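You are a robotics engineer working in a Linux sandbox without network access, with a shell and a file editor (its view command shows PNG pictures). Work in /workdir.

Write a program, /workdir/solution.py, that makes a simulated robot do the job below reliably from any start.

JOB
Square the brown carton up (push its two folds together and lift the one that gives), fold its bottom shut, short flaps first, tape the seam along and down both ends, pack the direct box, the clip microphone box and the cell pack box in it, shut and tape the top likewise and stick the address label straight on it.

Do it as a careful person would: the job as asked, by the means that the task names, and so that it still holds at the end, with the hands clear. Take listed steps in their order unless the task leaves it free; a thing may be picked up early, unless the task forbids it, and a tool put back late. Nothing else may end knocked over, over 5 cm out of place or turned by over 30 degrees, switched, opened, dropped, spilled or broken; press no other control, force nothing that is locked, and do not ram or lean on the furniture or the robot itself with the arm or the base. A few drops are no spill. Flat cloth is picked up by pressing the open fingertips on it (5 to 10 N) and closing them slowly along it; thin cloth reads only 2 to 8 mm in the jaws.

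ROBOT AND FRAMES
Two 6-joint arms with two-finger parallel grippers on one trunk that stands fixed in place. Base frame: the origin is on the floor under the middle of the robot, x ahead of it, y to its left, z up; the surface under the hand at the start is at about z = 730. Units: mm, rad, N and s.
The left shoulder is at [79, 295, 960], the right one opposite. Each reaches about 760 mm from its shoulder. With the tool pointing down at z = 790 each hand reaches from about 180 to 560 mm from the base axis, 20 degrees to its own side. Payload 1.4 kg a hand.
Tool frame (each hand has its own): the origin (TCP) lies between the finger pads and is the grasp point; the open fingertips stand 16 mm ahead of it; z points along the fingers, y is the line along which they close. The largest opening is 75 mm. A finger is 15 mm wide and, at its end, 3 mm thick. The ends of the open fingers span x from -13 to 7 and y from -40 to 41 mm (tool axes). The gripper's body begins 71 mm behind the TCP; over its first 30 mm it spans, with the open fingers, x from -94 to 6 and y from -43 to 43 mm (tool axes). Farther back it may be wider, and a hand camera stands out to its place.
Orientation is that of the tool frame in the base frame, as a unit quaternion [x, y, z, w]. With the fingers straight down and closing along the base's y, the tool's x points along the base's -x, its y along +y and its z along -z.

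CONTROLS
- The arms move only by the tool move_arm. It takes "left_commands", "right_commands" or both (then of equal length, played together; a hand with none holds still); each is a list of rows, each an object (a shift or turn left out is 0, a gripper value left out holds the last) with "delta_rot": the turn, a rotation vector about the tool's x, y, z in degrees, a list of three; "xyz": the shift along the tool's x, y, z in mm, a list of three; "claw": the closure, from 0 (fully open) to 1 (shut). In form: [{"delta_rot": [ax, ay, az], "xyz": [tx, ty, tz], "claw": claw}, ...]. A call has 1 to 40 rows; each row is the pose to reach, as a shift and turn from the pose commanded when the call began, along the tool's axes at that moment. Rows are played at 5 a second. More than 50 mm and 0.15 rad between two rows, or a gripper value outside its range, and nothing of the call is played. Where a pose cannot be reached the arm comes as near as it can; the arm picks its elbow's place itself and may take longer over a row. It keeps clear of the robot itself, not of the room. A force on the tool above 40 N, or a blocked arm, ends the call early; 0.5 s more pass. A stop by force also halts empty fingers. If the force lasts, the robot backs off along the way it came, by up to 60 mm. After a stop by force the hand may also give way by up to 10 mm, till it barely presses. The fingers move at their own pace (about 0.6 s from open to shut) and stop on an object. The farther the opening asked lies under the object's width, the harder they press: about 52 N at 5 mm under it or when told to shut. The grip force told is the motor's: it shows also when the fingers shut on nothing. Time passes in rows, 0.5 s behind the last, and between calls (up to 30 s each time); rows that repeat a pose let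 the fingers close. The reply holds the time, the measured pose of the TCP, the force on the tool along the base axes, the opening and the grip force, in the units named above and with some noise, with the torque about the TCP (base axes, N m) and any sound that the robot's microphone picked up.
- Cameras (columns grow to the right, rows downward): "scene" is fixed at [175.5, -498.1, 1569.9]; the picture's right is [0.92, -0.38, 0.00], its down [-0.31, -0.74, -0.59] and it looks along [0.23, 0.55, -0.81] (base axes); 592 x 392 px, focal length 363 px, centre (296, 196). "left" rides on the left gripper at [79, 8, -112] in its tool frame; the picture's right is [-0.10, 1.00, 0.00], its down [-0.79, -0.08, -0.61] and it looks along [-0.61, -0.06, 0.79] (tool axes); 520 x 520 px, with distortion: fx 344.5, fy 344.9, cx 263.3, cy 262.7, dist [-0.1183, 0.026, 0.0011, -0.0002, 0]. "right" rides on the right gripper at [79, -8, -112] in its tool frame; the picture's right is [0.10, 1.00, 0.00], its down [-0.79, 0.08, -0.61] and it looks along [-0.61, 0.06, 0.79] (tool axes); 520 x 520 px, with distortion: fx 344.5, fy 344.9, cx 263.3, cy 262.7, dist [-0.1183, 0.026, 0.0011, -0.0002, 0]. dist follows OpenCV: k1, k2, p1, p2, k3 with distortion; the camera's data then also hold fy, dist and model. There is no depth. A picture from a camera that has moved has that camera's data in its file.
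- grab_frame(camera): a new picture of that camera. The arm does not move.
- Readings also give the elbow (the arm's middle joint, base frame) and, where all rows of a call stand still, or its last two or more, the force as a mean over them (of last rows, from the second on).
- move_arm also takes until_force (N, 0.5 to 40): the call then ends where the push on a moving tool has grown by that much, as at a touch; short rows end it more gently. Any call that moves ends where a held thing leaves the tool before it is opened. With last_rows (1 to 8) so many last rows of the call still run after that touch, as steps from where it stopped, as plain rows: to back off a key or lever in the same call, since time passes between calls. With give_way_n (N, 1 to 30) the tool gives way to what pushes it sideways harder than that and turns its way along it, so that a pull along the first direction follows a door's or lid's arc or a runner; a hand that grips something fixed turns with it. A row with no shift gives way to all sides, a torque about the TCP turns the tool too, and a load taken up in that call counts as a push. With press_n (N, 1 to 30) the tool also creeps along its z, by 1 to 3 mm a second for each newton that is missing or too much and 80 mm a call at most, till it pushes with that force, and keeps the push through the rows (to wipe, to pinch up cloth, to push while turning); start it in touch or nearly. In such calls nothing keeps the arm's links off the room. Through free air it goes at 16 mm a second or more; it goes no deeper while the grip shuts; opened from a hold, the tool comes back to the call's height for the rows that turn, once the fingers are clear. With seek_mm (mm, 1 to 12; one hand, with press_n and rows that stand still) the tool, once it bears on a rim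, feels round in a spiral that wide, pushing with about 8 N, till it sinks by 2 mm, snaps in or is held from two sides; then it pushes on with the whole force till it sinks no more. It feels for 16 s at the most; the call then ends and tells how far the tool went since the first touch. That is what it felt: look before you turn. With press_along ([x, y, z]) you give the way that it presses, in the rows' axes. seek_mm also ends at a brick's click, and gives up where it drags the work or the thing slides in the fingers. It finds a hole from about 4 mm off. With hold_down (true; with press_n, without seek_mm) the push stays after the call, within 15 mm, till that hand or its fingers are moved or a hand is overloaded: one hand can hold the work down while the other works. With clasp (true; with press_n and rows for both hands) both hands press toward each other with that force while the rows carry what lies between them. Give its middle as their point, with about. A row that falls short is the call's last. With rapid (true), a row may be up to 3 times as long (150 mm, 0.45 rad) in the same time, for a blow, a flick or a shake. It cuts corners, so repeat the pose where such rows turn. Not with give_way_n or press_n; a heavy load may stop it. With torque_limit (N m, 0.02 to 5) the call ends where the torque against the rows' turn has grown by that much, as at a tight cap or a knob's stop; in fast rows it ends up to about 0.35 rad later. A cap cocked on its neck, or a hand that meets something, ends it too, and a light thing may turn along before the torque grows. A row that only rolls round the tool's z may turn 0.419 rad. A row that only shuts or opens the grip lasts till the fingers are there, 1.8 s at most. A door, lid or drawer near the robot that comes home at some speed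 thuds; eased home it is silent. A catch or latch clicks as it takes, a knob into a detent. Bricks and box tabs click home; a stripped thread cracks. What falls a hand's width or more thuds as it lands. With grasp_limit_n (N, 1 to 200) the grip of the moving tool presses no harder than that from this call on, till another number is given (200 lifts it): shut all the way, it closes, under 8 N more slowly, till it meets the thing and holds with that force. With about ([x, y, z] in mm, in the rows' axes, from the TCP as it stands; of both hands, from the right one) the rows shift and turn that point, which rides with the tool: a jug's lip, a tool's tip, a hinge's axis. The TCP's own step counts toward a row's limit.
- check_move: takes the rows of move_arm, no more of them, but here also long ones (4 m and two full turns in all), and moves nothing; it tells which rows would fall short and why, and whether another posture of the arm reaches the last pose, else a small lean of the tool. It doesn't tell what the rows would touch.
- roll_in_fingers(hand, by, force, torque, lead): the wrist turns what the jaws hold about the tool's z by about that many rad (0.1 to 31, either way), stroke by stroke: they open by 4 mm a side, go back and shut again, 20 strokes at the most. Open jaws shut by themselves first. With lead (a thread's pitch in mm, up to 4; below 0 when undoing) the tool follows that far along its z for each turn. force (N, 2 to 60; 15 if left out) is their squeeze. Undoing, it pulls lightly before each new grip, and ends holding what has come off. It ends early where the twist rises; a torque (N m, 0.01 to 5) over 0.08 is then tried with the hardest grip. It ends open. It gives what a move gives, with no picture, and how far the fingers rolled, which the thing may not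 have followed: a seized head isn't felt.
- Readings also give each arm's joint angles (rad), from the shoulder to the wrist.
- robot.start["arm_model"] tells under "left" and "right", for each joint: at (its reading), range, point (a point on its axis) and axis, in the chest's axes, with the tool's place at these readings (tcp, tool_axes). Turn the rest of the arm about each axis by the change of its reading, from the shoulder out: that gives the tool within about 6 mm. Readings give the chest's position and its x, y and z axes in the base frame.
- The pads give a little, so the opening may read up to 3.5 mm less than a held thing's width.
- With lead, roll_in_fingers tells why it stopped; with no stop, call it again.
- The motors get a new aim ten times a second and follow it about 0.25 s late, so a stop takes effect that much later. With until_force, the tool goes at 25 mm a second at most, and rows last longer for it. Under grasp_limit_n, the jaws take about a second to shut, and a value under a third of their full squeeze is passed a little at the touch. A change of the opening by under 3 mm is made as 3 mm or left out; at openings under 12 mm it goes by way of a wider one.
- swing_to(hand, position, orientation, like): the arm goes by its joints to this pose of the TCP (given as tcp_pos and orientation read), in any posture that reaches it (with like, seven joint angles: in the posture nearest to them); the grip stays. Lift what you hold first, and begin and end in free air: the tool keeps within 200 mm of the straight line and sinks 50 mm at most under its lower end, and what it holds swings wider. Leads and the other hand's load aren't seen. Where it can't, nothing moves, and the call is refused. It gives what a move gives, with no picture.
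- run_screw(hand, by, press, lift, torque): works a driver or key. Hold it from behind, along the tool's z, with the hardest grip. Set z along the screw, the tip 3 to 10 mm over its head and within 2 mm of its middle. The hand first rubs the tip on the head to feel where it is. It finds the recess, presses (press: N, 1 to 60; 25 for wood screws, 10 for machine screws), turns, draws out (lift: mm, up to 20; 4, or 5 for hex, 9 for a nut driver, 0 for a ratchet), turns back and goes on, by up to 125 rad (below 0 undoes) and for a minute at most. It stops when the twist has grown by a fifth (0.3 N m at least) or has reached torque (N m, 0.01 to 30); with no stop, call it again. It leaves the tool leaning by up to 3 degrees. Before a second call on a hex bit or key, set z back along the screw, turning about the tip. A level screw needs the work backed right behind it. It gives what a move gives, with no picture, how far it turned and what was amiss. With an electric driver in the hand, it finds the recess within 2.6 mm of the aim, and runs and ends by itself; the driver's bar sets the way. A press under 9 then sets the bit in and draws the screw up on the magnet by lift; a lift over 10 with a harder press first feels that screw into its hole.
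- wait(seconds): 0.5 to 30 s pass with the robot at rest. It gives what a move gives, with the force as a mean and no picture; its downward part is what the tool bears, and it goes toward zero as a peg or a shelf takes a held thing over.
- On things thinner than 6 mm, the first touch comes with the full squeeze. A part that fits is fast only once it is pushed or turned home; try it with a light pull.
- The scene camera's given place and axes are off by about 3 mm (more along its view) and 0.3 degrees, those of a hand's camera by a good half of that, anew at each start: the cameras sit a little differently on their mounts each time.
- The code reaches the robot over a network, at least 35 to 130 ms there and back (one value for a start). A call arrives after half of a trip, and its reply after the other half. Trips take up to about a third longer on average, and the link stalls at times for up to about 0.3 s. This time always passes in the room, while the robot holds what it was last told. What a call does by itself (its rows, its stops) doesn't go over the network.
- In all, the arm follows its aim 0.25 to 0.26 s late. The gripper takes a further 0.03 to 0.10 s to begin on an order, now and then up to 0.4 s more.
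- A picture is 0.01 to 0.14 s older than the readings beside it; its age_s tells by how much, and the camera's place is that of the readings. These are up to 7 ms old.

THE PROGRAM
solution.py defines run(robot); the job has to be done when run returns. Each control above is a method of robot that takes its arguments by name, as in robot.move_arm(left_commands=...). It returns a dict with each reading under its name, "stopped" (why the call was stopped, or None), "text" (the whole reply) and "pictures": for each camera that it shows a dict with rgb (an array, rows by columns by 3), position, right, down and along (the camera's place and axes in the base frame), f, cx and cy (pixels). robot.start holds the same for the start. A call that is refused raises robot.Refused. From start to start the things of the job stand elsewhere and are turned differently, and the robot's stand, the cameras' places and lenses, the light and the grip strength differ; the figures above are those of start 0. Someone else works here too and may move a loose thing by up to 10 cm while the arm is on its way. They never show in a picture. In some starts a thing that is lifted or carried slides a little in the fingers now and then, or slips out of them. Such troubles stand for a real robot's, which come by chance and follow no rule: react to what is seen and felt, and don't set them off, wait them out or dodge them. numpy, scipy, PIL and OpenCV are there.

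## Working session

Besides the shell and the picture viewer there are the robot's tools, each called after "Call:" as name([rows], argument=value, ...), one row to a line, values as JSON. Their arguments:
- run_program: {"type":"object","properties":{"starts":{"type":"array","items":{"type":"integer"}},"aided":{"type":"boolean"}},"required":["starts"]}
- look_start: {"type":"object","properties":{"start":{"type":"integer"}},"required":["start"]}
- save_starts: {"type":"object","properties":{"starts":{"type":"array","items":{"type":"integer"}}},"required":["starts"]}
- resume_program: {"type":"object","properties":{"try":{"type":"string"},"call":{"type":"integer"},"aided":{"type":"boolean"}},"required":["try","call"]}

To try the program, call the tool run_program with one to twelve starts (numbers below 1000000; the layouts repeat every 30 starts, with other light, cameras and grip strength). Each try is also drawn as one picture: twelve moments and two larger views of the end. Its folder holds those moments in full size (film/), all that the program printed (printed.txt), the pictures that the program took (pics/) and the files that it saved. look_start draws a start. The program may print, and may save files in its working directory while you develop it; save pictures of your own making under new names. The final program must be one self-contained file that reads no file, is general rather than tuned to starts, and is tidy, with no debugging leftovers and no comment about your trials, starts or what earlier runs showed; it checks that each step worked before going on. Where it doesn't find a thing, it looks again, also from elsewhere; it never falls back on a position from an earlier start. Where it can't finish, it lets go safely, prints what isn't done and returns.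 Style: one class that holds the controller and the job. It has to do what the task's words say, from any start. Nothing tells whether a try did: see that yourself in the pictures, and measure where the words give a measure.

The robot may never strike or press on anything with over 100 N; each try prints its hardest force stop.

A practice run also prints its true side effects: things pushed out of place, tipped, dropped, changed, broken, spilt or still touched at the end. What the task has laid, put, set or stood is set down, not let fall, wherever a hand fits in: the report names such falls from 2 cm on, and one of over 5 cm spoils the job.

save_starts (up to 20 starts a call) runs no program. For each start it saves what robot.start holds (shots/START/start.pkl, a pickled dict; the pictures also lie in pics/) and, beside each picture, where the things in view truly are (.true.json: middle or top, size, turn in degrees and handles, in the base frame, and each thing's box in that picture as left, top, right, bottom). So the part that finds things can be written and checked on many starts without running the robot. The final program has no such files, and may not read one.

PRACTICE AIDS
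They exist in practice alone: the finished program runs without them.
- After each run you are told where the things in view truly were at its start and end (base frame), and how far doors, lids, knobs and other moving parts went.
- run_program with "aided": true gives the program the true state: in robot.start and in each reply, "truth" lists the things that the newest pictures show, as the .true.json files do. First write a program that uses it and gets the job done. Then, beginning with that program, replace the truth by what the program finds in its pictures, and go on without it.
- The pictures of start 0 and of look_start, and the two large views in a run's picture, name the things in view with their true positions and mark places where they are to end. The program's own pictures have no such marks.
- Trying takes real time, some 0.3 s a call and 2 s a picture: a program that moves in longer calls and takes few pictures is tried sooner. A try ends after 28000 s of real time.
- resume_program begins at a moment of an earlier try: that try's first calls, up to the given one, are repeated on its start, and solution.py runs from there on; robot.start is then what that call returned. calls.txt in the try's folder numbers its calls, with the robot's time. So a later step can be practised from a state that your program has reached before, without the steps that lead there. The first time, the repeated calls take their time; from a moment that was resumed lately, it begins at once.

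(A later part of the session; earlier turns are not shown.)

Call:
run_program(starts=[61,62,40,43,47,49], aided=true)

```text
start 61: the program ran to its end; ended at 412 s after 247 calls; force stops 0; side effects: none; picture: runs/082_start61/film.png
truly, at the start (base frame, mm): brown carton middle [422.0, -107.0, 732.0], turned 0.0 degrees; direct box middle [501.0, 58.0, 748.0], turned -10.0 degrees; brown carton inside top [422.0, -151.0, 803.0], turned 0.0 degrees; clip microphone box middle [306.0, 127.0, 746.0], turned -127.0 degrees; cell pack box middle [489.0, 185.0, 745.0], turned -161.0 degrees; address label middle [644.0, 152.0, 805.0], turned -113.0 degrees; brown carton left wall middle [392.0, -107.0, 738.0], turned to 2.0 degrees (shut 90.0, open 0.0); brown carton left bottom flap middle [392.0, -189.0, 738.0], turned to 0.0 degrees (shut 90.0, open 0.0); brown carton front bottom flap middle [423.0, -193.0, 732.0], turned to 0.0 degrees (shut 90.0, open 0.0); brown carton left top flap middle [392.0, -24.0, 738.0], turned to 0.0 degrees (shut 90.0, open 0.0); brown carton front top flap middle [422.0, -20.0, 732.0], turned to 0.0 degrees (shut 90.0, open 0.0); brown carton back wall middle [562.0, -106.0, 741.0], turned to 178.0 degrees (shut 90.0, open 0.0); brown carton back bottom flap middle [562.0, -193.0, 741.0], turned to 0.0 degrees (shut 90.0, open 0.0); brown carton back top flap middle [562.0, -20.0, 741.0], turned to 0.0 degrees (shut 90.0, open 0.0); blue tape gun middle [462.0, -462.0, 759.0], turned 31.0 degrees
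truly, at the end (base frame, mm): brown carton middle [359.0, -125.0, 851.0], turned -93.0 degrees; direct box middle [534.0, 381.0, 748.0], turned -90.0 degrees; brown carton inside top [431.0, -129.0, 896.0], turned -93.0 degrees; clip microphone box middle [416.0, 381.0, 746.0], turned -180.0 degrees; cell pack box middle [294.0, 378.0, 745.0], turned 0.0 degrees; address label middle [644.0, 152.0, 805.0], turned -113.0 degrees; blue tape gun middle [368.0, -534.0, 759.0], turned 50.0 degrees
truly, parts that move: brown carton left wall turns from 90 (shut) to 0 (open) degrees: 2 at the start, 2 to 135 on the way, 87.7 at the end; brown carton left bottom flap turns from 90 (shut) to 0 (open) degrees: 0 at the start, 0 to 147 on the way, 89.1 at the end; brown carton front bottom flap turns from 90 (shut) to 0 (open) degrees: 0 at the start, 0 to 0 on the way, 0 at the end; brown carton left top flap turns from 90 (shut) to 0 (open) degrees: 0 at the start, 0 to 0.4 on the way, 0.3 at the end; brown carton front top flap turns from 90 (shut) to 0 (open) degrees: 0 at the start, 0 to 1.1 on the way, 1.1 at the end; brown carton back wall turns from 90 (shut) to 0 (open) degrees: 178 at the start, 45 to 178 on the way, 92.3 at the end; brown carton back bottom flap turns from 90 (shut) to 0 (open) degrees: 0 at the start, -1.4 to 0.6 on the way, -0.8 at the end; brown carton back top flap turns from 90 (shut) to 0 (open) degrees: 0 at the start, 0 to 0.5 on the way, 0.2 at the end

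start 62: the program ran to its end; ended at 919 s after 527 calls; force stops 4, the hardest at 57 N; side effects: post front bottom is still touched; post di is still touched; picture: runs/082_start62/film.png
truly, at the start (base frame, mm): brown carton middle [375.0, -211.0, 732.0], turned 63.0 degrees; direct box middle [496.0, 145.0, 748.0], turned -172.0 degrees; brown carton inside top [414.0, -232.0, 803.0], turned 63.0 degrees; clip microphone box middle [360.0, 142.0, 746.0], turned 49.0 degrees; cell pack box middle [607.0, -166.0, 745.0], turned 123.0 degrees; address label middle [635.0, 45.0, 805.0], turned -108.0 degrees; brown carton left top flap middle [287.0, -200.0, 738.0], turned to 0.0 degrees (shut 90.0, open 0.0); brown carton left wall middle [361.0, -238.0, 738.0], turned to 2.0 degrees (shut 90.0, open 0.0); brown carton front top flap middle [298.0, -172.0, 732.0], turned to 0.0 degrees (shut 90.0, open 0.0); brown carton left bottom flap middle [434.0, -276.0, 738.0], turned to 0.0 degrees (shut 90.0, open 0.0); brown carton front bottom flap middle [451.0, -251.0, 732.0], turned to 0.0 degrees (shut 90.0, open 0.0); brown carton back wall middle [439.0, -87.0, 741.0], turned to 178.0 degrees (shut 90.0, open 0.0); brown carton back top flap middle [362.0, -47.0, 741.0], turned to 0.0 degrees (shut 90.0, open 0.0); brown carton back bottom flap middle [515.0, -127.0, 741.0], turned to 0.0 degrees (shut 90.0, open 0.0); blue tape gun middle [485.0, -507.0, 759.0], turned 11.0 degrees
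truly, at the end (base frame, mm): brown carton middle [341.0, 58.0, 851.0], turned -89.0 degrees; direct box middle [405.0, 51.0, 922.0], turned 91.0 degrees; clip microphone box middle [282.0, 257.0, 746.0], turned 90.0 degrees; cell pack box middle [523.0, 197.0, 745.0], turned 90.0 degrees; address label middle [635.0, 45.0, 805.0], turned -108.0 degrees; brown carton front bottom flap middle [376.0, 59.0, 902.0], turned to 90.3 degrees (shut 90.0, open 0.0); brown carton left bottom flap middle [410.0, 122.0, 898.0], turned to 90.4 degrees (shut 90.0, open 0.0); brown carton back bottom flap middle [448.0, 53.0, 902.0], turned to 90.3 degrees (shut 90.0, open 0.0); brown carton right bottom flap middle [415.0, -10.0, 898.0], turned to 90.1 degrees (shut 90.0, open 0.0); brown carton left wall middle [411.0, 158.0, 851.0], turned to 87.2 degrees (shut 90.0, open 0.0); brown carton back wall middle [484.0, 54.0, 851.0], turned to 92.8 degrees (shut 90.0, open 0.0); brown carton front top flap middle [341.0, 58.0, 765.0], turned to 1.3 degrees (shut 90.0, open 0.0); label feeder middle [671.0, 33.0, 767.0], turned -108.0 degrees; blue tape gun middle [388.0, -554.0, 759.0], turned 29.0 degrees
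truly, parts that move: brown carton left top flap turns from 90 (shut) to 0 (open) degrees: 0 at the start, 0 to 0.8 on the way, 0.8 at the end; brown carton left wall turns from 90 (shut) to 0 (open) degrees: 2 at the start, 2 to 135 on the way, 87.2 at the end; brown carton front top flap turns from 90 (shut) to 0 (open) degrees: 0 at the start, -7.3 to 2.1 on the way, 1.3 at the end; brown carton left bottom flap turns from 90 (shut) to 0 (open) degrees: 0 at the start, 0 to 148.2 on the way, 90.4 at the end; brown carton front bottom flap turns from 90 (shut) to 0 (open) degrees: 0 at the start, 0 to 90.4 on the way, 90.3 at the end; brown carton back wall turns from 90 (shut) to 0 (open) degrees: 178 at the start, 45 to 178 on the way, 92.8 at the end; brown carton back top flap turns from 90 (shut) to 0 (open) degrees: 0 at the start, -0.5 to 1.4 on the way, -0.5 at the end; brown carton back bottom flap turns from 90 (shut) to 0 (open) degrees: 0 at the start, -1.5 to 90.4 on the way, 90.3 at the end

start 40: the program ran to its end; ended at 1105 s after 613 calls; force stops 0; side effects: none; picture: runs/082_start40/film.png
truly, at the start (base frame, mm): brown carton middle [427.0, -242.0, 732.0], turned -19.0 degrees; direct box middle [379.0, -25.0, 748.0], turned 11.0 degrees; brown carton inside top [413.0, -284.0, 803.0], turned -19.0 degrees; clip microphone box middle [342.0, 203.0, 746.0], turned -67.0 degrees; cell pack box middle [592.0, -77.0, 745.0], turned -14.0 degrees; address label middle [647.0, 62.0, 805.0], turned -99.0 degrees; brown carton left bottom flap middle [372.0, -310.0, 738.0], turned to 0.0 degrees (shut 90.0, open 0.0); brown carton left wall middle [399.0, -232.0, 738.0], turned to 2.0 degrees (shut 90.0, open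 0.0); brown carton front bottom flap middle [400.0, -324.0, 732.0], turned to 0.0 degrees (shut 90.0, open 0.0); brown carton left top flap middle [426.0, -154.0, 738.0], turned to 0.0 degrees (shut 90.0, open 0.0); brown carton front top flap middle [455.0, -160.0, 732.0], turned to 0.0 degrees (shut 90.0, open 0.0); brown carton back bottom flap middle [532.0, -369.0, 741.0], turned to 0.0 degrees (shut 90.0, open 0.0); brown carton back wall middle [560.0, -287.0, 741.0], turned to 178.0 degrees (shut 90.0, open 0.0); brown carton back top flap middle [588.0, -206.0, 741.0], turned to 0.0 degrees (shut 90.0, open 0.0)
truly, at the end (base frame, mm): brown carton middle [492.0, -120.0, 782.0], turned -93.0 degrees; address label middle [385.0, -116.0, 835.0], turned 176.0 degrees
truly, parts that move: brown carton left bottom flap turns from 90 (shut) to 0 (open) degrees: 0 at the start, 0 to 147.5 on the way, 89.7 at the end; brown carton left wall turns from 90 (shut) to 0 (open) degrees: 2 at the start, 2 to 135 on the way, 87.3 at the end; brown carton front bottom flap turns from 90 (shut) to 0 (open) degrees: 0 at the start, 0 to 90.3 on the way, 90 at the end; brown carton left top flap turns from 90 (shut) to 0 (open) degrees: 0 at the start, -69.9 to 147.1 on the way, 90 at the end; brown carton front top flap turns from 90 (shut) to 0 (open) degrees: 0 at the start, -1.4 to 90.4 on the way, 90.3 at the end; brown carton back bottom flap turns from 90 (shut) to 0 (open) degrees: 0 at the start, -1.4 to 90.3 on the way, 90 at the end; brown carton back wall turns from 90 (shut) to 0 (open) degrees: 178 at the start, 45 to 178 on the way, 92.7 at the end; brown carton back top flap turns from 90 (shut) to 0 (open) degrees: 0 at the start, -0.2 to 90.3 on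 the way, 90 at the end

start 43: the program ran to its end; ended at 787 s after 438 calls; force stops 2, the hardest at 55 N; side effects: post left top is still touched; post front top is still touched; picture: runs/082_start43/film.png
truly, at the start (base frame, mm): direct box middle [438.0, -60.0, 748.0], turned -179.0 degrees; brown carton inside top [455.0, -220.0, 803.0], turned -96.0 degrees; clip microphone box middle [414.0, 84.0, 746.0], turned 46.0 degrees; cell pack box middle [601.0, 45.0, 745.0], turned -2.0 degrees; address label middle [721.0, -46.0, 805.0], turned -90.0 degrees; brown carton back bottom flap middle [399.0, -354.0, 741.0], turned to 0.0 degrees (shut 90.0, open 0.0); brown carton front bottom flap middle [413.0, -215.0, 732.0], turned to 0.0 degrees (shut 90.0, open 0.0); brown carton back wall middle [485.0, -363.0, 741.0], turned to 178.0 degrees (shut 90.0, open 0.0); brown carton left bottom flap middle [420.0, -186.0, 738.0], turned to 0.0 degrees (shut 90.0, open 0.0); brown carton left wall middle [502.0, -194.0, 738.0], turned to 2.0 degrees (shut 90.0, open 0.0); brown carton back top flap middle [570.0, -373.0, 741.0], turned to 0.0 degrees (shut 90.0, open 0.0); brown carton front top flap middle [585.0, -233.0, 732.0], turned to 0.0 degrees (shut 90.0, open 0.0); brown carton left top flap middle [584.0, -203.0, 738.0], turned to 0.0 degrees (shut 90.0, open 0.0); blue tape gun middle [562.0, -622.0, 759.0], turned 10.0 degrees
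truly, at the end (base frame, mm): brown carton middle [501.0, 35.0, 783.0], turned -91.0 degrees; direct box middle [530.0, 171.0, 748.0], turned 150.0 degrees; brown carton inside top [429.0, 36.0, 738.0], turned -91.0 degrees; clip microphone box middle [530.0, 260.0, 746.0], turned 0.0 degrees; cell pack box middle [388.0, 257.0, 745.0], turned 0.0 degrees; address label middle [721.0, -46.0, 805.0], turned -90.0 degrees; brown carton left top flap middle [430.0, 171.0, 835.0], turned to -80.6 degrees (shut 90.0, open 0.0); brown carton left wall middle [430.0, 136.0, 782.0], turned to 88.2 degrees (shut 90.0, open 0.0); brown carton front top flap middle [500.0, 35.0, 869.0], turned to 1.5 degrees (shut 90.0, open 0.0); brown carton left bottom flap middle [431.0, 100.0, 736.0], turned to 89.9 degrees (shut 90.0, open 0.0); brown carton front bottom flap middle [465.0, 36.0, 732.0], turned to 90.3 degrees (shut 90.0, open 0.0); brown carton back top flap middle [358.0, 33.0, 869.0], turned to 1.2 degrees (shut 90.0, open 0.0); brown carton back wall middle [357.0, 33.0, 783.0], turned to 91.8 degrees (shut 90.0, open 0.0); brown carton back bottom flap middle [393.0, 32.0, 732.0], turned to 90.2 degrees (shut 90.0, open 0.0); brown carton right bottom flap middle [427.0, -32.0, 736.0], turned to 89.9 degrees (shut 90.0, open 0.0); brown carton right wall middle [428.0, -68.0, 783.0], turned to 88.2 degrees (shut 90.0, open 0.0)
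truly, parts that move: brown carton back bottom flap turns from 90 (shut) to 0 (open) degrees: 0 at the start, -1.4 to 90.3 on the way, 90.2 at the end; brown carton front bottom flap turns from 90 (shut) to 0 (open) degrees: 0 at the start, 0 to 90.4 on the way, 90.3 at the end; brown carton back wall turns from 90 (shut) to 0 (open) degrees: 178 at the start, 45 to 178 on the way, 91.8 at the end; brown carton left bottom flap turns from 90 (shut) to 0 (open) degrees: 0 at the start, 0 to 147.3 on the way, 89.9 at the end; brown carton left wall turns from 90 (shut) to 0 (open) degrees: 2 at the start, 2 to 135 on the way, 88.2 at the end; brown carton back top flap turns from 90 (shut) to 0 (open) degrees: 0 at the start, 0 to 1.3 on the way, 1.2 at the end; brown carton front top flap turns from 90 (shut) to 0 (open) degrees: 0 at the start, -1.4 to 1.5 on the way, 1.5 at the end; brown carton left top flap turns from 90 (shut) to 0 (open) degrees: 0 at the start, -83.1 to 1.3 on the way, -80.6 at the end

start 47: the program ran to its end; ended at 804 s after 457 calls; force stops 0; side effects: none; picture: runs/082_start47/film.png
truly, at the start (base frame, mm): brown carton middle [397.0, -239.0, 732.0], turned -6.0 degrees; direct box middle [473.0, 82.0, 748.0], turned 82.0 degrees; brown carton inside top [392.0, -284.0, 803.0], turned -6.0 degrees; clip microphone box middle [375.0, 55.0, 746.0], turned 99.0 degrees; cell pack box middle [451.0, -54.0, 745.0], turned -3.0 degrees; address label middle [571.0, 57.0, 805.0], turned -86.0 degrees; brown carton left wall middle [367.0, -236.0, 738.0], turned to 2.0 degrees (shut 90.0, open 0.0); brown carton left bottom flap middle [358.0, -318.0, 738.0], turned to 0.0 degrees (shut 90.0, open 0.0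); brown carton front bottom flap middle [388.0, -325.0, 732.0], turned to 0.0 degrees (shut 90.0, open 0.0); brown carton left top flap middle [377.0, -154.0, 738.0], turned to 0.0 degrees (shut 90.0, open 0.0); brown carton front top flap middle [407.0, -153.0, 732.0], turned to 0.0 degrees (shut 90.0, open 0.0); brown carton back wall middle [536.0, -255.0, 741.0], turned to 178.0 degrees (shut 90.0, open 0.0); brown carton back bottom flap middle [527.0, -341.0, 741.0], turned to 0.0 degrees (shut 90.0, open 0.0); brown carton back top flap middle [546.0, -169.0, 741.0], turned to 0.0 degrees (shut 90.0, open 0.0); blue tape gun middle [494.0, -592.0, 759.0], turned 29.0 degrees
truly, at the end (base frame, mm): brown carton middle [496.0, 48.0, 783.0], turned -91.0 degrees; direct box middle [387.0, 42.0, 755.0], turned -92.0 degrees; brown carton inside top [425.0, 49.0, 738.0], turned -91.0 degrees; clip microphone box middle [445.0, 10.0, 753.0], turned 89.0 degrees; cell pack box middle [642.0, 177.0, 745.0], turned -110.0 degrees; address label middle [571.0, 57.0, 805.0], turned -86.0 degrees
truly, parts that move: brown carton left wall turns from 90 (shut) to 0 (open) degrees: 2 at the start, 2 to 135 on the way, 87.2 at the end; brown carton left bottom flap turns from 90 (shut) to 0 (open) degrees: 0 at the start, 0 to 148.3 on the way, 89.9 at the end; brown carton front bottom flap turns from 90 (shut) to 0 (open) degrees: 0 at the start, 0 to 89.9 on the way, 89.9 at the end; brown carton left top flap turns from 90 (shut) to 0 (open) degrees: 0 at the start, -72.1 to 0.4 on the way, -35.8 at the end; brown carton front top flap turns from 90 (shut) to 0 (open) degrees: 0 at the start, -1.4 to 1 on the way, -1.2 at the end; brown carton back wall turns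 from 90 (shut) to 0 (open) degrees: 178 at the start, 45 to 178 on the way, 92.8 at the end; brown carton back bottom flap turns from 90 (shut) to 0 (open) degrees: 0 at the start, -1.4 to 90.3 on the way, 90.2 at the end; brown carton back top flap turns from 90 (shut) to 0 (open) degrees: 0 at the start, 0 to 3.9 on the way, 1.3 at the end

start 49: the program ran to its end; ended at 808 s after 442 calls; force stops 0; side effects: none; picture: runs/082_start49/film.png
truly, at the start (base frame, mm): brown carton middle [470.0, -167.0, 732.0], turned -74.0 degrees; direct box middle [503.0, 94.0, 748.0], turned 171.0 degrees; brown carton inside top [427.0, -179.0, 803.0], turned -74.0 degrees; clip microphone box middle [401.0, 42.0, 746.0], turned 97.0 degrees; cell pack box middle [650.0, 32.0, 745.0], turned -141.0 degrees; address label middle [745.0, 45.0, 805.0], turned -94.0 degrees; brown carton left bottom flap middle [382.0, -161.0, 738.0], turned to 0.0 degrees (shut 90.0, open 0.0); brown carton front bottom flap middle [387.0, -191.0, 732.0], turned to 0.0 degrees (shut 90.0, open 0.0); brown carton left wall middle [461.0, -138.0, 738.0], turned to 2.0 degrees (shut 90.0, open 0.0); brown carton back bottom flap middle [425.0, -325.0, 741.0], turned to 0.0 degrees (shut 90.0, open 0.0); brown carton right bottom flap middle [438.0, -353.0, 734.0], turned to -0.0 degrees (shut 90.0, open 0.0); brown carton left top flap middle [541.0, -115.0, 738.0], turned to 0.0 degrees (shut 90.0, open 0.0); brown carton back wall middle [508.0, -301.0, 741.0], turned to 178.0 degrees (shut 90.0, open 0.0); brown carton front top flap middle [553.0, -143.0, 732.0], turned to 0.0 degrees (shut 90.0, open 0.0); brown carton right wall middle [517.0, -330.0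, 734.0], turned to 2.0 degrees (shut 90.0, open 0.0); brown carton back top flap middle [591.0, -277.0, 741.0], turned to 0.0 degrees (shut 90.0, open 0.0)
truly, at the end (base frame, mm): brown carton middle [491.0, 18.0, 782.0], turned -97.0 degrees; direct box middle [377.0, 22.0, 755.0], turned 82.0 degrees; brown carton inside top [420.0, 27.0, 738.0], turned -97.0 degrees; clip microphone box middle [604.0, 177.0, 746.0], turned 58.0 degrees; cell pack box middle [446.0, 199.0, 745.0], turned -90.0 degrees; address label middle [745.0, 45.0, 805.0], turned -94.0 degrees
truly, parts that move: brown carton left bottom flap turns from 90 (shut) to 0 (open) degrees: 0 at the start, 0 to 147.8 on the way, 89.8 at the end; brown carton front bottom flap turns from 90 (shut) to 0 (open) degrees: 0 at the start, 0 to 90.3 on the way, 90.2 at the end; brown carton left wall turns from 90 (shut) to 0 (open) degrees: 2 at the start, 2 to 135 on the way, 87.2 at the end; brown carton back bottom flap turns from 90 (shut) to 0 (open) degrees: 0 at the start, -1.4 to 90.3 on the way, 90.1 at the end; brown carton right bottom flap turns from 90 (shut) to 0 (open) degrees: -0 at the start, -0 to 145.8 on the way, 89.8 at the end; brown carton left top flap turns from 90 (shut) to 0 (open) degrees: 0 at the start, -90.2 to 0 on the way, -48.9 at the end; brown carton back wall turns from 90 (shut) to 0 (open) degrees: 178 at the start, 45 to 178 on the way, 92.8 at the end; brown carton front top flap turns from 90 (shut) to 0 (open) degrees: 0 at the start, -1.4 to 1.1 on the way, -0.9 at the end
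```

```bash
cd /workdir; for n in 61 62 43 47 49; do echo "#### $n"; grep -n -i "trouble\|Trying" runs/082_start$n/printed.txt runs/082_start$n/log.txt | cut -c1-220| head -8; done; wc -l runs/082*/log.txt; tail -22 runs/082_start61/log.txt | cut -c1-200
```

```text
#### 61
runs/082_start61/log.txt:40:[392] TROUBLE the left hand cannot reach [ 537. -113.  991.] ['shut_bottom', 'shut', 'f', 'fold_long_flaps', 'approach', 'travel', 'posture']
runs/082_start61/log.txt:41:Trying to shut and tape the bottom: the left hand cannot reach [ 537. -113.  991.].
runs/082_start61/log.txt:48:[406] TROUBLE the left hand cannot reach [ 536. -113.  991.] ['shut_bottom', 'shut', 'f', 'fold_long_flaps', 'approach', 'travel', 'posture']
runs/082_start61/log.txt:49:Trying to shut and tape the bottom: the left hand cannot reach [ 536. -113.  991.].
runs/082_start61/log.txt:56:[409] TROUBLE the left hand cannot reach [ 536. -113.  991.] ['shut_bottom', 'shut', 'f', 'fold_long_flaps', 'approach', 'travel', 'posture']
runs/082_start61/log.txt:57:Trying to shut and tape the bottom: the left hand cannot reach [ 536. -113.  991.].
runs/082_start61/log.txt:64:[411] TROUBLE the left hand cannot reach [ 536. -113.  991.] ['shut_bottom', 'shut', 'f', 'fold_long_flaps', 'approach', 'travel', 'posture']
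#### 62
runs/082_start62/log.txt:94:[751] TROUBLE a move was stopped: stopped in row 4 (left hand): the force on the tool passed its limit at 57 N (the readings are from after the stop); the commanded pose is now the measured on
runs/082_start62/log.txt:95:Trying to pack the boxes: a move was stopped: stopped in row 4 (left hand): the force on the tool passed its limit at 57 N (the readings are from after the stop); the commanded pose is now the
runs/082_start62/log.txt:110:[806] TROUBLE a move was stopped: stopped in row 4 (left hand): the force on the tool passed its limit at 46 N (the readings are from after the stop); the commanded pose is now the measured o
runs/082_start62/log.txt:111:Trying to pack the boxes: a move was stopped: stopped in row 4 (left hand): the force on the tool passed its limit at 46 N (the readings are from after the stop); the commanded pose is now th
runs/082_start62/log.txt:125:[861] TROUBLE a move was stopped: stopped in row 4 (left hand): the force on the tool passed its limit at 44 N (the readings are from after the stop); the commanded pose is now the measured o
runs/082_start62/log.txt:126:Trying to pack the boxes: a move was stopped: stopped in row 4 (left hand): the force on the tool passed its limit at 44 N (the readings are from after the stop); the commanded pose is now th
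runs/082_start62/log.txt:140:[919] TROUBLE a move was stopped: stopped in row 4 (left hand): the force on the tool passed its limit at 46 N (the readings are from after the stop); the commanded pose is now the measured o
#### 43
runs/082_start43/log.txt:14:[166] TROUBLE a move was stopped: stopped in row 3 (left hand): the force on the tool passed its limit at 40 N (the readings are from after the stop); the commanded pose is now the measured on
runs/082_start43/log.txt:15:Trying to make room: a move was stopped: stopped in row 3 (left hand): the force on the tool passed its limit at 40 N (the readings are from after the stop); the commanded pose is now the meas
runs/082_start43/log.txt:55:[461] TROUBLE a move was stopped: stopped in row 6 (right hand): the held thing left the tool; the commanded pose is now the measured one ['shut_bottom', 'shut', 'f', 'tape', 'f', 'take', 'mov
runs/082_start43/log.txt:56:Trying to shut and tape the bottom: a move was stopped: stopped in row 6 (right hand): the held thing left the tool; the commanded pose is now the measured one.
runs/082_start43/log.txt:84:[655] TROUBLE a move was stopped: stopped in row 28 (right hand): the held thing left the tool; the commanded pose is now the measured one ['shut_bottom', 'shut', 'f', 'tape', 'f', 'set_down',
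runs/082_start43/log.txt:85:Trying to shut and tape the bottom: a move was stopped: stopped in row 28 (right hand): the held thing left the tool; the commanded pose is now the measured one.
runs/082_start43/log.txt:112:[786] TROUBLE a move was stopped: stopped in row 3 (left hand): the force on the tool passed its limit at 55 N (the readings are from after the stop); the commanded pose is now the measured o
#### 47
runs/082_start47/log.txt:94:[763] TROUBLE a move was stopped: stopped in row 7 (left hand): the held thing left the tool; the commanded pose is now the measured one ['pack', 'f', 'pack_box', 'approach', 'travel', 'follow
runs/082_start47/log.txt:95:Trying to pack the boxes: a move was stopped: stopped in row 7 (left hand): the held thing left the tool; the commanded pose is now the measured one.
runs/082_start47/log.txt:105:[798] TROUBLE the left hand cannot reach [641. 168. 824.] ['pack', 'f', 'pack_box', 'f', 'take', 'approach', 'travel', 'posture']
runs/082_start47/log.txt:106:Trying to pack the boxes: the left hand cannot reach [641. 168. 824.].
runs/082_start47/log.txt:112:[802] TROUBLE the left hand cannot reach [641. 168. 824.] ['pack', 'f', 'pack_box', 'f', 'take', 'approach', 'travel', 'posture']
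runs/082_start47/log.txt:113:Trying to pack the boxes: the left hand cannot reach [641. 168. 824.].
runs/082_start47/log.txt:119:[804] TROUBLE the left hand cannot reach [641. 168. 824.] ['pack', 'f', 'pack_box', 'f', 'take', 'approach', 'travel', 'posture']
#### 49
runs/082_start49/log.txt:84:[717] TROUBLE a move was stopped: stopped in row 6 (left hand): the held thing left the tool; the commanded pose is now the measured one ['pack', 'f', 'pack_box', 'f', 'take', 'move', 'play']
runs/082_start49/log.txt:85:Trying to pack the boxes: a move was stopped: stopped in row 6 (left hand): the held thing left the tool; the commanded pose is now the measured one.
runs/082_start49/log.txt:96:[762] TROUBLE the left hand cannot reach [622. 212. 827.] ['pack', 'f', 'pack_box', 'f', 'take', 'approach', 'travel', 'posture']
runs/082_start49/log.txt:97:Trying to pack the boxes: the left hand cannot reach [622. 212. 827.].
runs/082_start49/log.txt:105:[787] TROUBLE the left hand cannot reach [622. 212. 827.] ['pack', 'f', 'pack_box', 'f', 'take', 'approach', 'travel', 'posture']
runs/082_start49/log.txt:106:Trying to pack the boxes: the left hand cannot reach [622. 212. 827.].
runs/082_start49/log.txt:114:[807] TROUBLE the left hand cannot reach [622. 212. 827.] ['pack', 'f', 'pack_box', 'f', 'take', 'approach', 'travel', 'posture']
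  130 runs/082_start40/log.txt
  114 runs/082_start43/log.txt
  121 runs/082_start47/log.txt
  116 runs/082_start49/log.txt
   66 runs/082_start61/log.txt
  142 runs/082_start62/log.txt
  689 total
[406]  see carton s77 ok m0.98 d1.6 (427 -133 851) y-3 s88
[406]  see carton s78 ok m0.98 d1.6 (427 -133 851) y-3 s88
[406] fold_long_flaps
[406] TROUBLE the left hand cannot reach [ 536. -113.  991.] ['shut_bottom', 'shut', 'f', 'fold_long_flaps', 'approach', 'travel', 'posture']
Trying to shut and tape the bottom: the left hand cannot reach [ 536. -113.  991.].
[406] recover
[409]  see carton s80 ok m0.98 d1.6 (427 -133 851) y-3 s88
[409]  see carton s81 ok m0.98 d1.6 (427 -133 851) y-3 s88
[409]  see carton s82 ok m0.98 d1.6 (427 -133 851) y-3 s88
[409]  see carton s83 ok m0.98 d1.6 (427 -133 851) y-3 s88
[409] fold_long_flaps
[409] TROUBLE the left hand cannot reach [ 536. -113.  991.] ['shut_bottom', 'shut', 'f', 'fold_long_flaps', 'approach', 'travel', 'posture']
Trying to shut and tape the bottom: the left hand cannot reach [ 536. -113.  991.].
[409] recover
[411]  see carton s85 ok m0.98 d1.5 (427 -133 851) y-3 s88
[411]  see carton s86 ok m0.98 d1.6 (427 -133 851) y-3 s88
[411]  see carton s87 ok m0.98 d1.6 (427 -133 851) y-3 s88
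[411]  see carton s88 ok m0.98 d1.6 (427 -133 851) y-3 s88
[411] fold_long_flaps
[411] TROUBLE the left hand cannot reach [ 536. -113.  991.] ['shut_bottom', 'shut', 'f', 'fold_long_flaps', 'approach', 'travel', 'posture']
[411] end cpu29 {'tape': '(423 -128 -3)', 'pack': '(420 45 0)', 'square': '(480 -160 0)'}
{'centre': [644.0, 152.0, 805.0], 'yaw': -113.0, 'tilt': 0, 'foot_top_z': [804.0, 806.0]}
```

```bash
cd /workdir; cat src/f_carton.py
```

```text
    # ------------------------------------------------------------------------------------------- squaring

    def seat_in_folds(self):
        """Sets a fingertip's edge into the groove of each fold of the flat carton, with a light touch."""
        self.approach('carton', lambda: {hand: at_fold(hand, *self.frame(), 10, 60) for hand in HANDS}, FOLD_WIDTH)
        c, Y = self.frame()
        lead, ground = {hand: np.zeros(3) for hand in HANDS}, {}

        def at(hand, out, up=0):
            return shifted(at_fold(hand, c, Y, out - 5 * (hand == 'left'), FOLD_HEIGHT[hand] + up), lead[hand])

        def lag():
            p, R = self.aimed('right')
            return (p + R @ FOLD_SPOT['right'] - self.spot('right', FOLD_SPOT['right'])) @ Y[:, 1]

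        for hand in HANDS:
            above = at_fold(hand, c, Y, 11, 12)
            self.move({hand: above}, step=15, hold=1)
            lead[hand] = self.settle(hand, above)
            ground[hand] = self.feel(hand, -UP, FOLD_SPOT[hand], 28)[2] - FOLD_HEEL[hand]
            lead[hand][2] = ground[hand] - TABLE
            self.move({hand: at(hand, 11 + 5 * (hand == 'left'), 6)}, step=5)
        self.move_both(at, (8, 3), (6,), step=3, hold=1)
        lead['right'][2] += ground['right'] + FOLD_HEIGHT['right'] - self.spot('right', FOLD_SPOT['right'])[2]
        free = lag()
        for out in np.arange(3, -14, -1.5):
            self.move_both(at, (out,), hold=1)
            if lag() > free + 2:
                return {hand: self.spot(hand, FOLD_SPOT[hand]) for hand in HANDS}
        raise RuntimeError('the fingers do not meet the folds')

    def raise_fold(self):
        """Pushes the folds together, lifts the right one and leads it up; gives where the right wall stands."""
        edge = self.seat_in_folds()
        c, Y = self.frame()
        along = Y[:, 1]
        foot = level(edge['right'], TABLE + 4) + 143 * along

        def pressing(hand, point, force):
            return self.pushing(hand, tip_at(point, Y @ rx(FOLD_LEAN[hand]) @ DOWN, FOLD_SPOT[hand]), (point, force))

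        def backing(force, down):
            return pressing('left', edge['left'] - FLEX * force * along, -force * along - down * UP)

        def squeezing(hand, force):
            if hand == 'left':
                return backing(force, 2 + 0.1 * force)
            up = np.interp(force, (3, 10), (0, 12))
            return pressing(hand, edge[hand] + (FLEX * force + up ** 2 / 690) * along + up * UP, force * along)

        def raising(hand, shear):
            force = np.interp(shear, (20, 37, 65, 90), (16, 9, 5, 3.5))
            if hand == 'left':
                return backing(force, 1.5)
            point = foot + Y @ rx(-shear) @ vec(0, -141, -2) + (2 * cos(shear) - np.interp(shear, (15, 90), (0, 4))) * UP
            return pressing(hand, point, Y @ rx(0.41 * shear) @ vec(0, force, 0))

        def check_resistance():
            if (edge['left'] - self.spot('left', FOLD_SPOT['left'])) @ along > 20:
                raise RuntimeError('the carton has slipped from the fingers')

        for force in (3, 6, 10, 14, 17):
            self.move_both(squeezing, (force,), step=4, hold=1)
            check_resistance()
        for shears in ((12, 18, 24), (30, 36, 42, 48), range(54, 91, 6)):
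            self.move_both(raising, *zip(shears), step=10, hold=1)
            check_resistance()
            self.set_carton(LYING, foot + (100 - 70 * cos(shears[-1])) * along, Y, np.r_[shears[-1], np.zeros(8)])
        return foot

    def overfold(self, foot, Y, start, farthest, seconds):
        """Leads the top of the right wall to an angle, holds it there and leads it back to upright."""
        def bearing_down(shear, down, ahead):
            pose, point = in_notch(foot, Y, shear)
            return self.pushing('right', pose, (point, ahead * Y[:, 1] - down * UP))

        ahead = 2 * np.sign(farthest - start)
        self.move({'right': [bearing_down(a, 6, ahead) for a in np.linspace(start, farthest, 6)]}, step=10)
        self.dwell(seconds)
        self.move({'right': [bearing_down(a, 4, 0) for a in np.linspace(farthest, 89, 8)]}, step=10, hold=2)
        above = in_notch(foot, Y, 89, 10)[0]
        self.move({'right': [above, shifted(above, Y @ vec(0, -80, 20))]}, hold=2)
        self.set_carton(LYING, foot + 100 * Y[:, 1], Y, np.r_[90, np.zeros(8)])

    def square(self):
        """Opens the flat carton into a tube, and works its creases till they keep it square."""
        if self.things['carton'].shape[SHEAR] < 20:
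            self.move_flat_carton()
            foot, Y = self.raise_fold(), self.frame()[1]
            pose, point = in_notch(foot, Y, 95)
            self.move({'right': self.pushing('right', pose, (point, Y @ vec(0, 2, -6)))})
            self.move({'left': [at_fold('left', foot + 26 * Y[:, 1], Y, out, up) for out, up in ((30, 15), (130, 60))]})
            with self.keeping('right'):
                self.rest('left')
            self.overfold(foot, Y, 95, 135, 12)
        for seconds, tolerance in ((25, 4.5), (30, 6), (None, 9)):
            shear = self.look('carton', [10] + [2] * 8).shape[SHEAR]
            if abs(shear - 90) < tolerance:
                return
            if seconds:
                c, Y = self.frame()
                foot = level(c, TABLE + 4) - (100 - 70 * cos(shear)) * Y[:, 1]
                self.travel('right', in_notch(foot, Y, shear + 1, 35)[0], FOLD_WIDTH['right'])
                self.move({'right': in_notch(foot, Y, shear + 1, 5)[0]}, step=10)
                self.overfold(foot, Y, shear + 1, *((135, seconds) if shear < 90 else (140 - shear, 2)))
        raise RuntimeError('the carton is not square')

    # ------------------------------------------------------------------------------- turning and sliding it

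    def open_end(self):
        """Where the flaps that point up, or toward the robot, begin in the carton's shape."""
        return BOTTOM if self.turns in (LYING, INVERTED) else TOP

    def tip_by_flap(self, place):
        """Stands the lying tube on its far end at a place, by the upper flap of its near end."""
        self.rest('left')
        self.approach('carton', lambda: {'right': at_fork(*self.frame(), 0, 58, -35, 5)}, {'right': 45})
        (c, Y), foot = self.frame(), STANDING[self.turns + 1] - TABLE
        self.move({'right': at_fork(c, Y, 0, 58, 28, 5)}, step=10, hold=1)
        self.move({'right': [at_fork(hinged_at(c, Y, foot, a), Y, a, 58, 28, min(5 + 1.3 * a, 18))
                             for a in (4, 10, 17, 24, 32)]}, step=12, hold=1)
        start = hinged_at(c, Y, foot, 32)
        self.move({'right': [at_fork(start, Y, 32, 58, 28, low) for low in np.linspace(14, 0, 5)]},
                  width={'right': np.linspace(37, 0, 5)}, hold=3, grasp_limit_n=15)
        if self.reply['right_width'] < 1:
            raise RuntimeError('the flap is not between the fingers')
        way = []
        for share in np.linspace(0, 1, 8)[1:]:
            tipped = 32 + 58 * share
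            middle, heading = blend((start, Y), place, min(1, 1.5 * share))
            height = hinged_at(c, Y, foot, tipped)[2] + 10 * min(1, 4 * share)
            way.append(at_fork(level(middle, height), heading, tipped, 90 - tipped, 28))
        self.move({'right': way}, hold=1)
        self.move({'right': at_fork(level(place[0], TABLE + foot + 1), place[1], 90, 0, 28)}, step=4, hold=1)
        self.grip('right', 30)
        self.set_carton(self.turns + 1, *place, self.things['carton'].shape)
        p, R = self.aimed('right')
        self.move({'right': (p + 52 * UP, place[1] @ ry(-20) @ place[1].T @ R)}, step=15, hold=1)
        self.rest('right')

    def clasping(self, hand, point, Y, pitch, force, out=0):
        """The aim for a hand that presses the carton's end wall beside a point of its middle plane."""
        inward = -SIDE[hand] * Y[:, 1]
        pose = astride(hand, point, Y, pitch, CLASP_LEAN, out - FLEX * force)
        return self.pushing(hand, pose, (point - 104 * inward, force * (inward + 0.05 * UP)))

    def clasp_point(self, c, Y):
        return level(c, CLASP[self.turns][1]) + CLASP[self.turns][0] * Y[:, 0]

    def clasp(self, force):
        """Takes the carton between the hands."""
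        pitch = CLASP[self.turns][2]

        def before(hand, out, up):
            c, Y = self.frame()
            return astride(hand, self.clasp_point(c, Y) + Y @ vec(-0.3 * out, 0, up), Y, pitch, CLASP_LEAN, out)

        self.approach('carton', lambda: {hand: before(hand, 22, 80) for hand in HANDS}, dict.fromkeys(HANDS, WIDEST))
        self.move_both(before, (16, 0))
        self.move_both(before, (3, 0), step=10)
        self.move_both(self.clasping, (self.clasp_point(*self.frame()), self.frame()[1], pitch, force), step=6, hold=1)

    def tip_by_clasp(self, place):
        """Lays the standing carton down away from the robot, with its middle at a place.

        The hands turn it most of the way in the air. It comes down while it goes forward, so that the table
        drags its lower edge the way it has to turn.
        """
        self.clasp(10)
        (c, Y), end = self.frame(), level(place[0], TABLE + 118)
        start, way = self.clasp_point(c, Y), []
        for tipped in np.linspace(0, 72, 13):
            point, heading = blend((start, Y), (end - 50 * place[1][:, 0], place[1]), tipped / 72)
            height = TABLE + (start[2] - TABLE) * cos(tipped) + 118 * sin(tipped) + min(18, 3 * tipped)
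            way.append((level(point, height), heading, CLASP[self.turns][2] - tipped, 10))
        Y = place[1]
        way += [(end + Y @ vec(x, 0, z), Y, -10, 10) for x, z in ((-30, 34), (-12, 14))]
        self.move_both(self.clasping, *way, step=12, hold=1)
        self.move_both(self.clasping, (end, Y, -10, 10), step=5, hold=1)
        self.move_both(self.clasping, (end, Y, -10, 0), step=6)
        self.set_carton((self.turns + 1) % 4, *place, self.things['carton'].shape)
        self.move_both(self.clasping, (end + 10 * UP, Y, 0, 0, 25), (end + 70 * UP, Y, 10, 0, 40), step=15)

    def slide(self, place):
        """Slides the squared carton to a place."""
        self.clasp(8)
        pitch, end, Y = CLASP[self.turns][2], self.clasp_point(*place), place[1]
        self.move_both(self.clasping, (end, Y, pitch, 8), step=15, hold=1)
        self.move_both(self.clasping, (end, Y, pitch, 0), step=6)
        self.set_carton(self.turns, *place, self.things['carton'].shape)
        self.move_both(self.clasping, (end, Y, pitch, 0, 16), (end + Y @ vec(-7, 0, 80), Y, pitch, 0, 22))

    def bring(self, station):
        """Sees to it that the carton stands well for the work at a station."""
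        place = self.stations[station]
        for _ in range(4):
            self.look('carton')
            c, Y = self.frame()
            near = np.linalg.norm((c - place[0])[:2]) < 8 and angle_between(Y, place[1]) < 3
            if near or self.comfort(station, c, Y) > min(self.comfort(station, *place) - 4, 8):
                return
            self.slide(place)
        raise RuntimeError('the carton does not come to its place')

    def turn_to(self, turns):
        """Tips the carton away from the robot till it stands on the wanted end."""
        c, Y = self.stations['tape']
        while self.turns != turns:
            if self.turns in STANDING:
                self.tip_by_clasp((c + 15 * Y[:, 0], Y))
            else:
                self.tip_by_flap((c, Y))
            self.look('carton')

    # ------------------------------------------------------------------------------------------------ flaps

    def folding(self, contact):
        """A function that gives a hand's aim for pushing a flap with a force."""
        c, Y = self.frame()

        def aim(hand, angle, force=0, radius=56, out=0, up=0):
            pose, point, way = contact(hand, c + up * UP, Y, angle, radius, out)
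            return self.pushing(hand, pose, (point, force * way))
        return aim

    def lagging(self, contact, angle):
        """How far the hand that is the farther behind has stayed short of a flap's place at an angle."""
        touches = {hand: contact(hand, *self.frame(), angle) for hand in HANDS}
        return max((point - compose(self.pose(hand), compose(invert(pose), (point, pose[1])))[0]) @ way
                   for hand, (pose, point, way) in touches.items())

    def set_flaps(self, first, angle):
        shape = self.things['carton'].shape.copy()
        shape[first:first + 2] = angle
        self.things['carton'].shape = shape

    def fold_short_flaps(self):
        """Folds the short flaps far in and holds them there, so that they spring back no farther than level."""
        first = self.open_end()
        angle = self.things['carton'].shape[first:first + 2].min()
        start = (0, 0, 35, 65) if angle < -10 else (min(angle, 55), 0, 56, 25)
        self.approach('carton', lambda: {hand: self.folding(on_short_flap)(hand, *start) for hand in HANDS},
                      dict.fromkeys(HANDS, 0))
        aim = self.folding(on_short_flap)
        self.move_both(aim, *[(0, 2, 40, 15)] * bool(angle < -10), (start[0], 1), step=10, hold=1)
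        self.move_both(aim, *[(a, min(5, 2 + a / 4)) for a in np.linspace(start[0], 145, 20)[1:]], step=10, hold=2)
        self.dwell(20)
        lag = self.lagging(on_short_flap, 145)
        self.move_both(aim, *zip(np.linspace(130, 55, 6)), step=20)
        self.set_flaps(first, 85 if lag < 16 else 50)
        self.move({hand: shifted(self.aimed(hand), self.frame()[1] @ vec(0, 50 * SIDE[hand], 65)) for hand in HANDS})
        if lag > 16:
            raise RuntimeError('a short flap does not go in')

    def fold_long_flaps(self):
        """Folds the long flaps shut and holds them there; they then stay more than half way down."""
        first = self.open_end()
        self.approach('carton', lambda: {hand: self.folding(on_long_flap)(hand, 0, 0, 56, 30, 25) for hand in HANDS},
                      dict.fromkeys(HANDS, 0))
        aim = self.folding(on_long_flap)
        self.move_both(aim, (0, 0, 56, 18))
        self.move_both(aim, (0, 0, 56, 2), step=8, hold=1)
        for angles in (range(6, 43, 6), range(46, 96, 7)):
            self.move_both(aim, *[(a, min(6, 1 + a / 4)) for a in angles], step=10, hold=2)
            if self.lagging(on_long_flap, angles[-1]) > 14:
                self.move_both(aim, *zip(np.linspace(angles[-1], 0, 5)), (0, 0, 56, 18), (0, 0, 56, 30, 25), step=15)
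                self.set_flaps(first, 70)
                raise RuntimeError('a long flap catches on a short one')
        self.dwell(15)
        c, Y = self.frame()

        def leaving(hand, x, y, z):
            return tip_at(c + Y @ vec(SIDE[hand] * x, SIDE[hand] * y, z), Y @ sideways(hand, 52, 8))

        self.move_both(leaving, (28, 15, 110), step=10)
        self.set_flaps(first + 2, 53)
        self.move_both(leaving, (0, 110, 125))

    def bend_flaps_out(self):
        """Bends the short flaps of the top outward, to make room for the hand."""
        self.approach('carton', lambda: {hand: self.folding(inside_short_flap)(hand, 0, 0, 55, 22, 45) for hand in HANDS},
                      dict.fromkeys(HANDS, 50))
        aim = self.folding(inside_short_flap)
        self.move_both(aim, (0, 0, 55, 22))
        self.move_both(aim, (0, 0, 55, 2), step=8)
        self.move_both(aim, *[(a, min(4, 1 + a / 5)) for a in np.linspace(5, 75, 8)], step=10, hold=3)
        self.move_both(aim, *zip(np.linspace(65, 25, 5)), (25, 0, 100, 10, 20), step=15)
        self.set_flaps(TOP, -37)
        self.rest('right')
        if self.look('carton', [1] * 5 + [12, 12, 3, 3]).shape[TOP:TOP + 2].max() > -15:
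            raise RuntimeError('a short flap is still in the way')
```

```bash
cd /workdir; echo "#### 62"; sed -n 55,112p runs/082_start62/log.txt | cut -c1-190
```

```text
#### 62
[502]  grip gun v95 m0.71 d4.5 by(0 0 0) 0deg (439 -313 1031) e(0 0 0)
[508]  see carton s96,l97 ok m0.84 d1.1 (435 -111 851) y10 s89 e(3 1 0)(0 0 0) a87 b90/89/53/53 t1/?/0/1
[510]  see carton s98,l99 ok m0.79 d1.1 (436 -109 851) y9 s89 e(5 2 0)(0 0 0) a87 b90/89/53/53 t1/?/0/?
[514] lay_tape
[516]  grip gun v100 m0.92 d4.3 by(0 0 0) 0deg (465 -271 1000) e(0 1 1)
[529]  grip gun v101 m0.96 d3.8 by(0 0 0) 0deg (456 -208 1072) e(0 -1 0)
[570]  grip gun v102 m0.94 d4.3 by(0 0 0) 0deg (399 116 975) e(-4 0 0)
[572] EXTRA {'right hand out of reach, approached as far as the arm can': 'row 1 (row 1: the arm would meet the other arm; short by 6.0 mm and 0.0 rad)'} ['f', 'lay_tape', 'roll', 'roll', 'm
[600] set_down right (391 -536 759)
[608]  grip gun v103 m0.97 d3.8 by(0 0 0) 0deg (391 -550 789) e(5 3 1)
[614]  see gun s104,r105 ok m0.78 d0.6 (394 -555 759) e(6 -1 0) 1 tilt0
[614]  see carton s106 ok m0.95 d1.4 (433 -114 851) y10 s89 e(5 1 -1)(-1 1 0) a87 b?/90/?/? t?/?/?/?
[614] == 4 turn the carton upright cpu34
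[614] tip_by_clasp (444 -122 730)
[634]  see carton s107,r108 ok m0.92 d1.2 (432 -112 851) y10 s88 e(4 2 0)(0 0 0) a87 b90/90/90/90 t1/-0/1/?
[637] EXTRA {'left hand out of reach, approached as far as the arm can': "row 9 (row 9: the arm would meet the robot's body; short by 25.0 mm and 0.07 rad)"} ['f', 'tip_by_clasp', 'clasp', '
[638] EXTRA {'left hand out of reach, approached as far as the arm can': "row 2 (row 2: the arm would meet the robot's body; short by 9.0 mm and 0.0 rad)"} ['f', 'tip_by_clasp', 'clasp', 'mo
[644] EXTRA {'left hand out of reach, approached as far as the arm can': 'row 13 (row 13: joint 4 at its end (1 is at the shoulder); short by 6.0 mm and 0.122 rad)'} ['turn_to', 'f', 'tip_by
[648] EXTRA {'left hand out of reach, approached as far as the arm can': 'row 3 (row 3: joint 4 at its end (1 is at the shoulder); short by 8.0 mm and 0.017 rad)'} ['turn_to', 'f', 'tip_by_c
[648]  see carton s109,r110 ok m0.52 d1.5 (455 -104 804) y4 s91 e(31 2 -47)(-9 90 -2) a87 b90/90/90/90 t1/-0/1/?
[648] tip_by_flap (429 -122 730)
[649] EXTRA {'left hand out of reach, approached as far as the arm can': 'row 1 (row 1: joint 4 at its end (1 is at the shoulder); short by 39.0 mm and 0.07 rad)'} ['f', 'tip_by_flap', 'rest
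[664]  see carton s111,r112 NO m0.52 d1.5 (455 -104 804) y4 s91 e(31 2 -47)(-9 90 -2) a87 b90/90/90/90 t1/-0/1/?
[686]  see carton s113 ok m0.96 d1.7 (485 -93 785) y4 s93
[686] == 5 pack the boxes cpu36
[686]  see carton s114 ok m0.96 d1.6 (486 -93 785) y4 s93
[686]  see carton s115 ok m0.96 d1.6 (485 -93 785) y4 s93
[686] slide (410 45 730)
[698]  see carton s116,l117,r118 ok m0.62 d1.1 (485 -94 784) y4 s93 e(2 2 -68)(-13 180 0) a87 b90/90/90/90 t1/-0/1/1
[710]  see carton s119,l120,r121 ok m0.67 d1.0 (416 47 783) y1 s94 e(3 4 -68)(-4 180 0) a87 b90/90/90/90 t1/0/0/?
[710] bend_flaps_out
[717]  see carton s122,l123,r124 ok m0.67 d1.1 (415 44 783) y1 s93 e(2 2 -68)(-5 180 0) a87 b90/90/90/90 t1/0/0/?
[732]  see carton s125,l126 ok m0.55 d1.2 (416 55 783) y1 s93 e(3 2 -68)(-4 180 0) a87 b91/91/90/90 t1/0/2/?
[732] pack_box direct box
[732] take left direct box
[742]  grip direct v129 m0.98 d3.1 by(0 0 0) 0deg (439 292 777) e(5 3 1)
[747]  see carton s130,l131 NO m0.55 d1.2 (416 55 783) y1 s93 e(3 2 -68)(-4 180 0) a87 b91/91/90/90 t1/0/2/-0
[747]  grip direct v132 m0.70 d3.7 by(0 0 0) 0deg (407 52 941) e(5 4 -1)
[749] STOP stopped in row 4 (left hand): the force on the tool passed its limit at 57 N (the readings are from after the stop); the commanded pose is now the mea ['run', 'pack', 'f', 'pack_b
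[751] TROUBLE a move was stopped: stopped in row 4 (left hand): the force on the tool passed its limit at 57 N (the readings are from after the stop); the commanded pose is now the measured 
Trying to pack the boxes: a move was stopped: stopped in row 4 (left hand): the force on the tool passed its limit at 57 N (the readings are from after the stop); the commanded pose is now t
[751] recover
[753] set_down left (440 292 748)
[757]  grip direct v135 m0.84 d12.5 by(0 0 0) 0deg (440 293 783) e(4 3 -24)
[764]  see direct s136,l137 ok m0.70 d1.1 (443 298 748) e(6 4 -0) 0 tilt0
[768] views_around
[784]  see carton l139,r140,s141 ok m0.59 d0.5 (419 54 783) y1 s93
[784]  see carton l139,r140,s141 NO m0.55 d1.2 (416 55 804) y1 s93
[784]  see carton s142 ok m0.59 d4.7 (417 54 783) y1 s93
[784] pack_box direct box
[784] take left direct box
[798]  grip direct v145 m0.96 d3.1 by(0 0 0) 0deg (442 297 778) e(5 2 0)
[803]  see carton s146,l147 NO m0.59 d0.5 (419 54 783) y1 s93 e(6 1 -68)(-4 180 0) a87 b91/91/90/90 t1/0/1/-0
[803]  grip direct v148 m0.70 d4.0 by(0 0 0) 0deg (411 52 938) e(4 3 0)
[805] STOP stopped in row 4 (left hand): the force on the tool passed its limit at 46 N (the readings are from after the stop); the commanded pose is now the mea ['run', 'pack', 'f', 'pack_b
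[806] TROUBLE a move was stopped: stopped in row 4 (left hand): the force on the tool passed its limit at 46 N (the readings are from after the stop); the commanded pose is now the measured 
Trying to pack the boxes: a move was stopped: stopped in row 4 (left hand): the force on the tool passed its limit at 46 N (the readings are from after the stop); the commanded pose is now t
[806] recover
```

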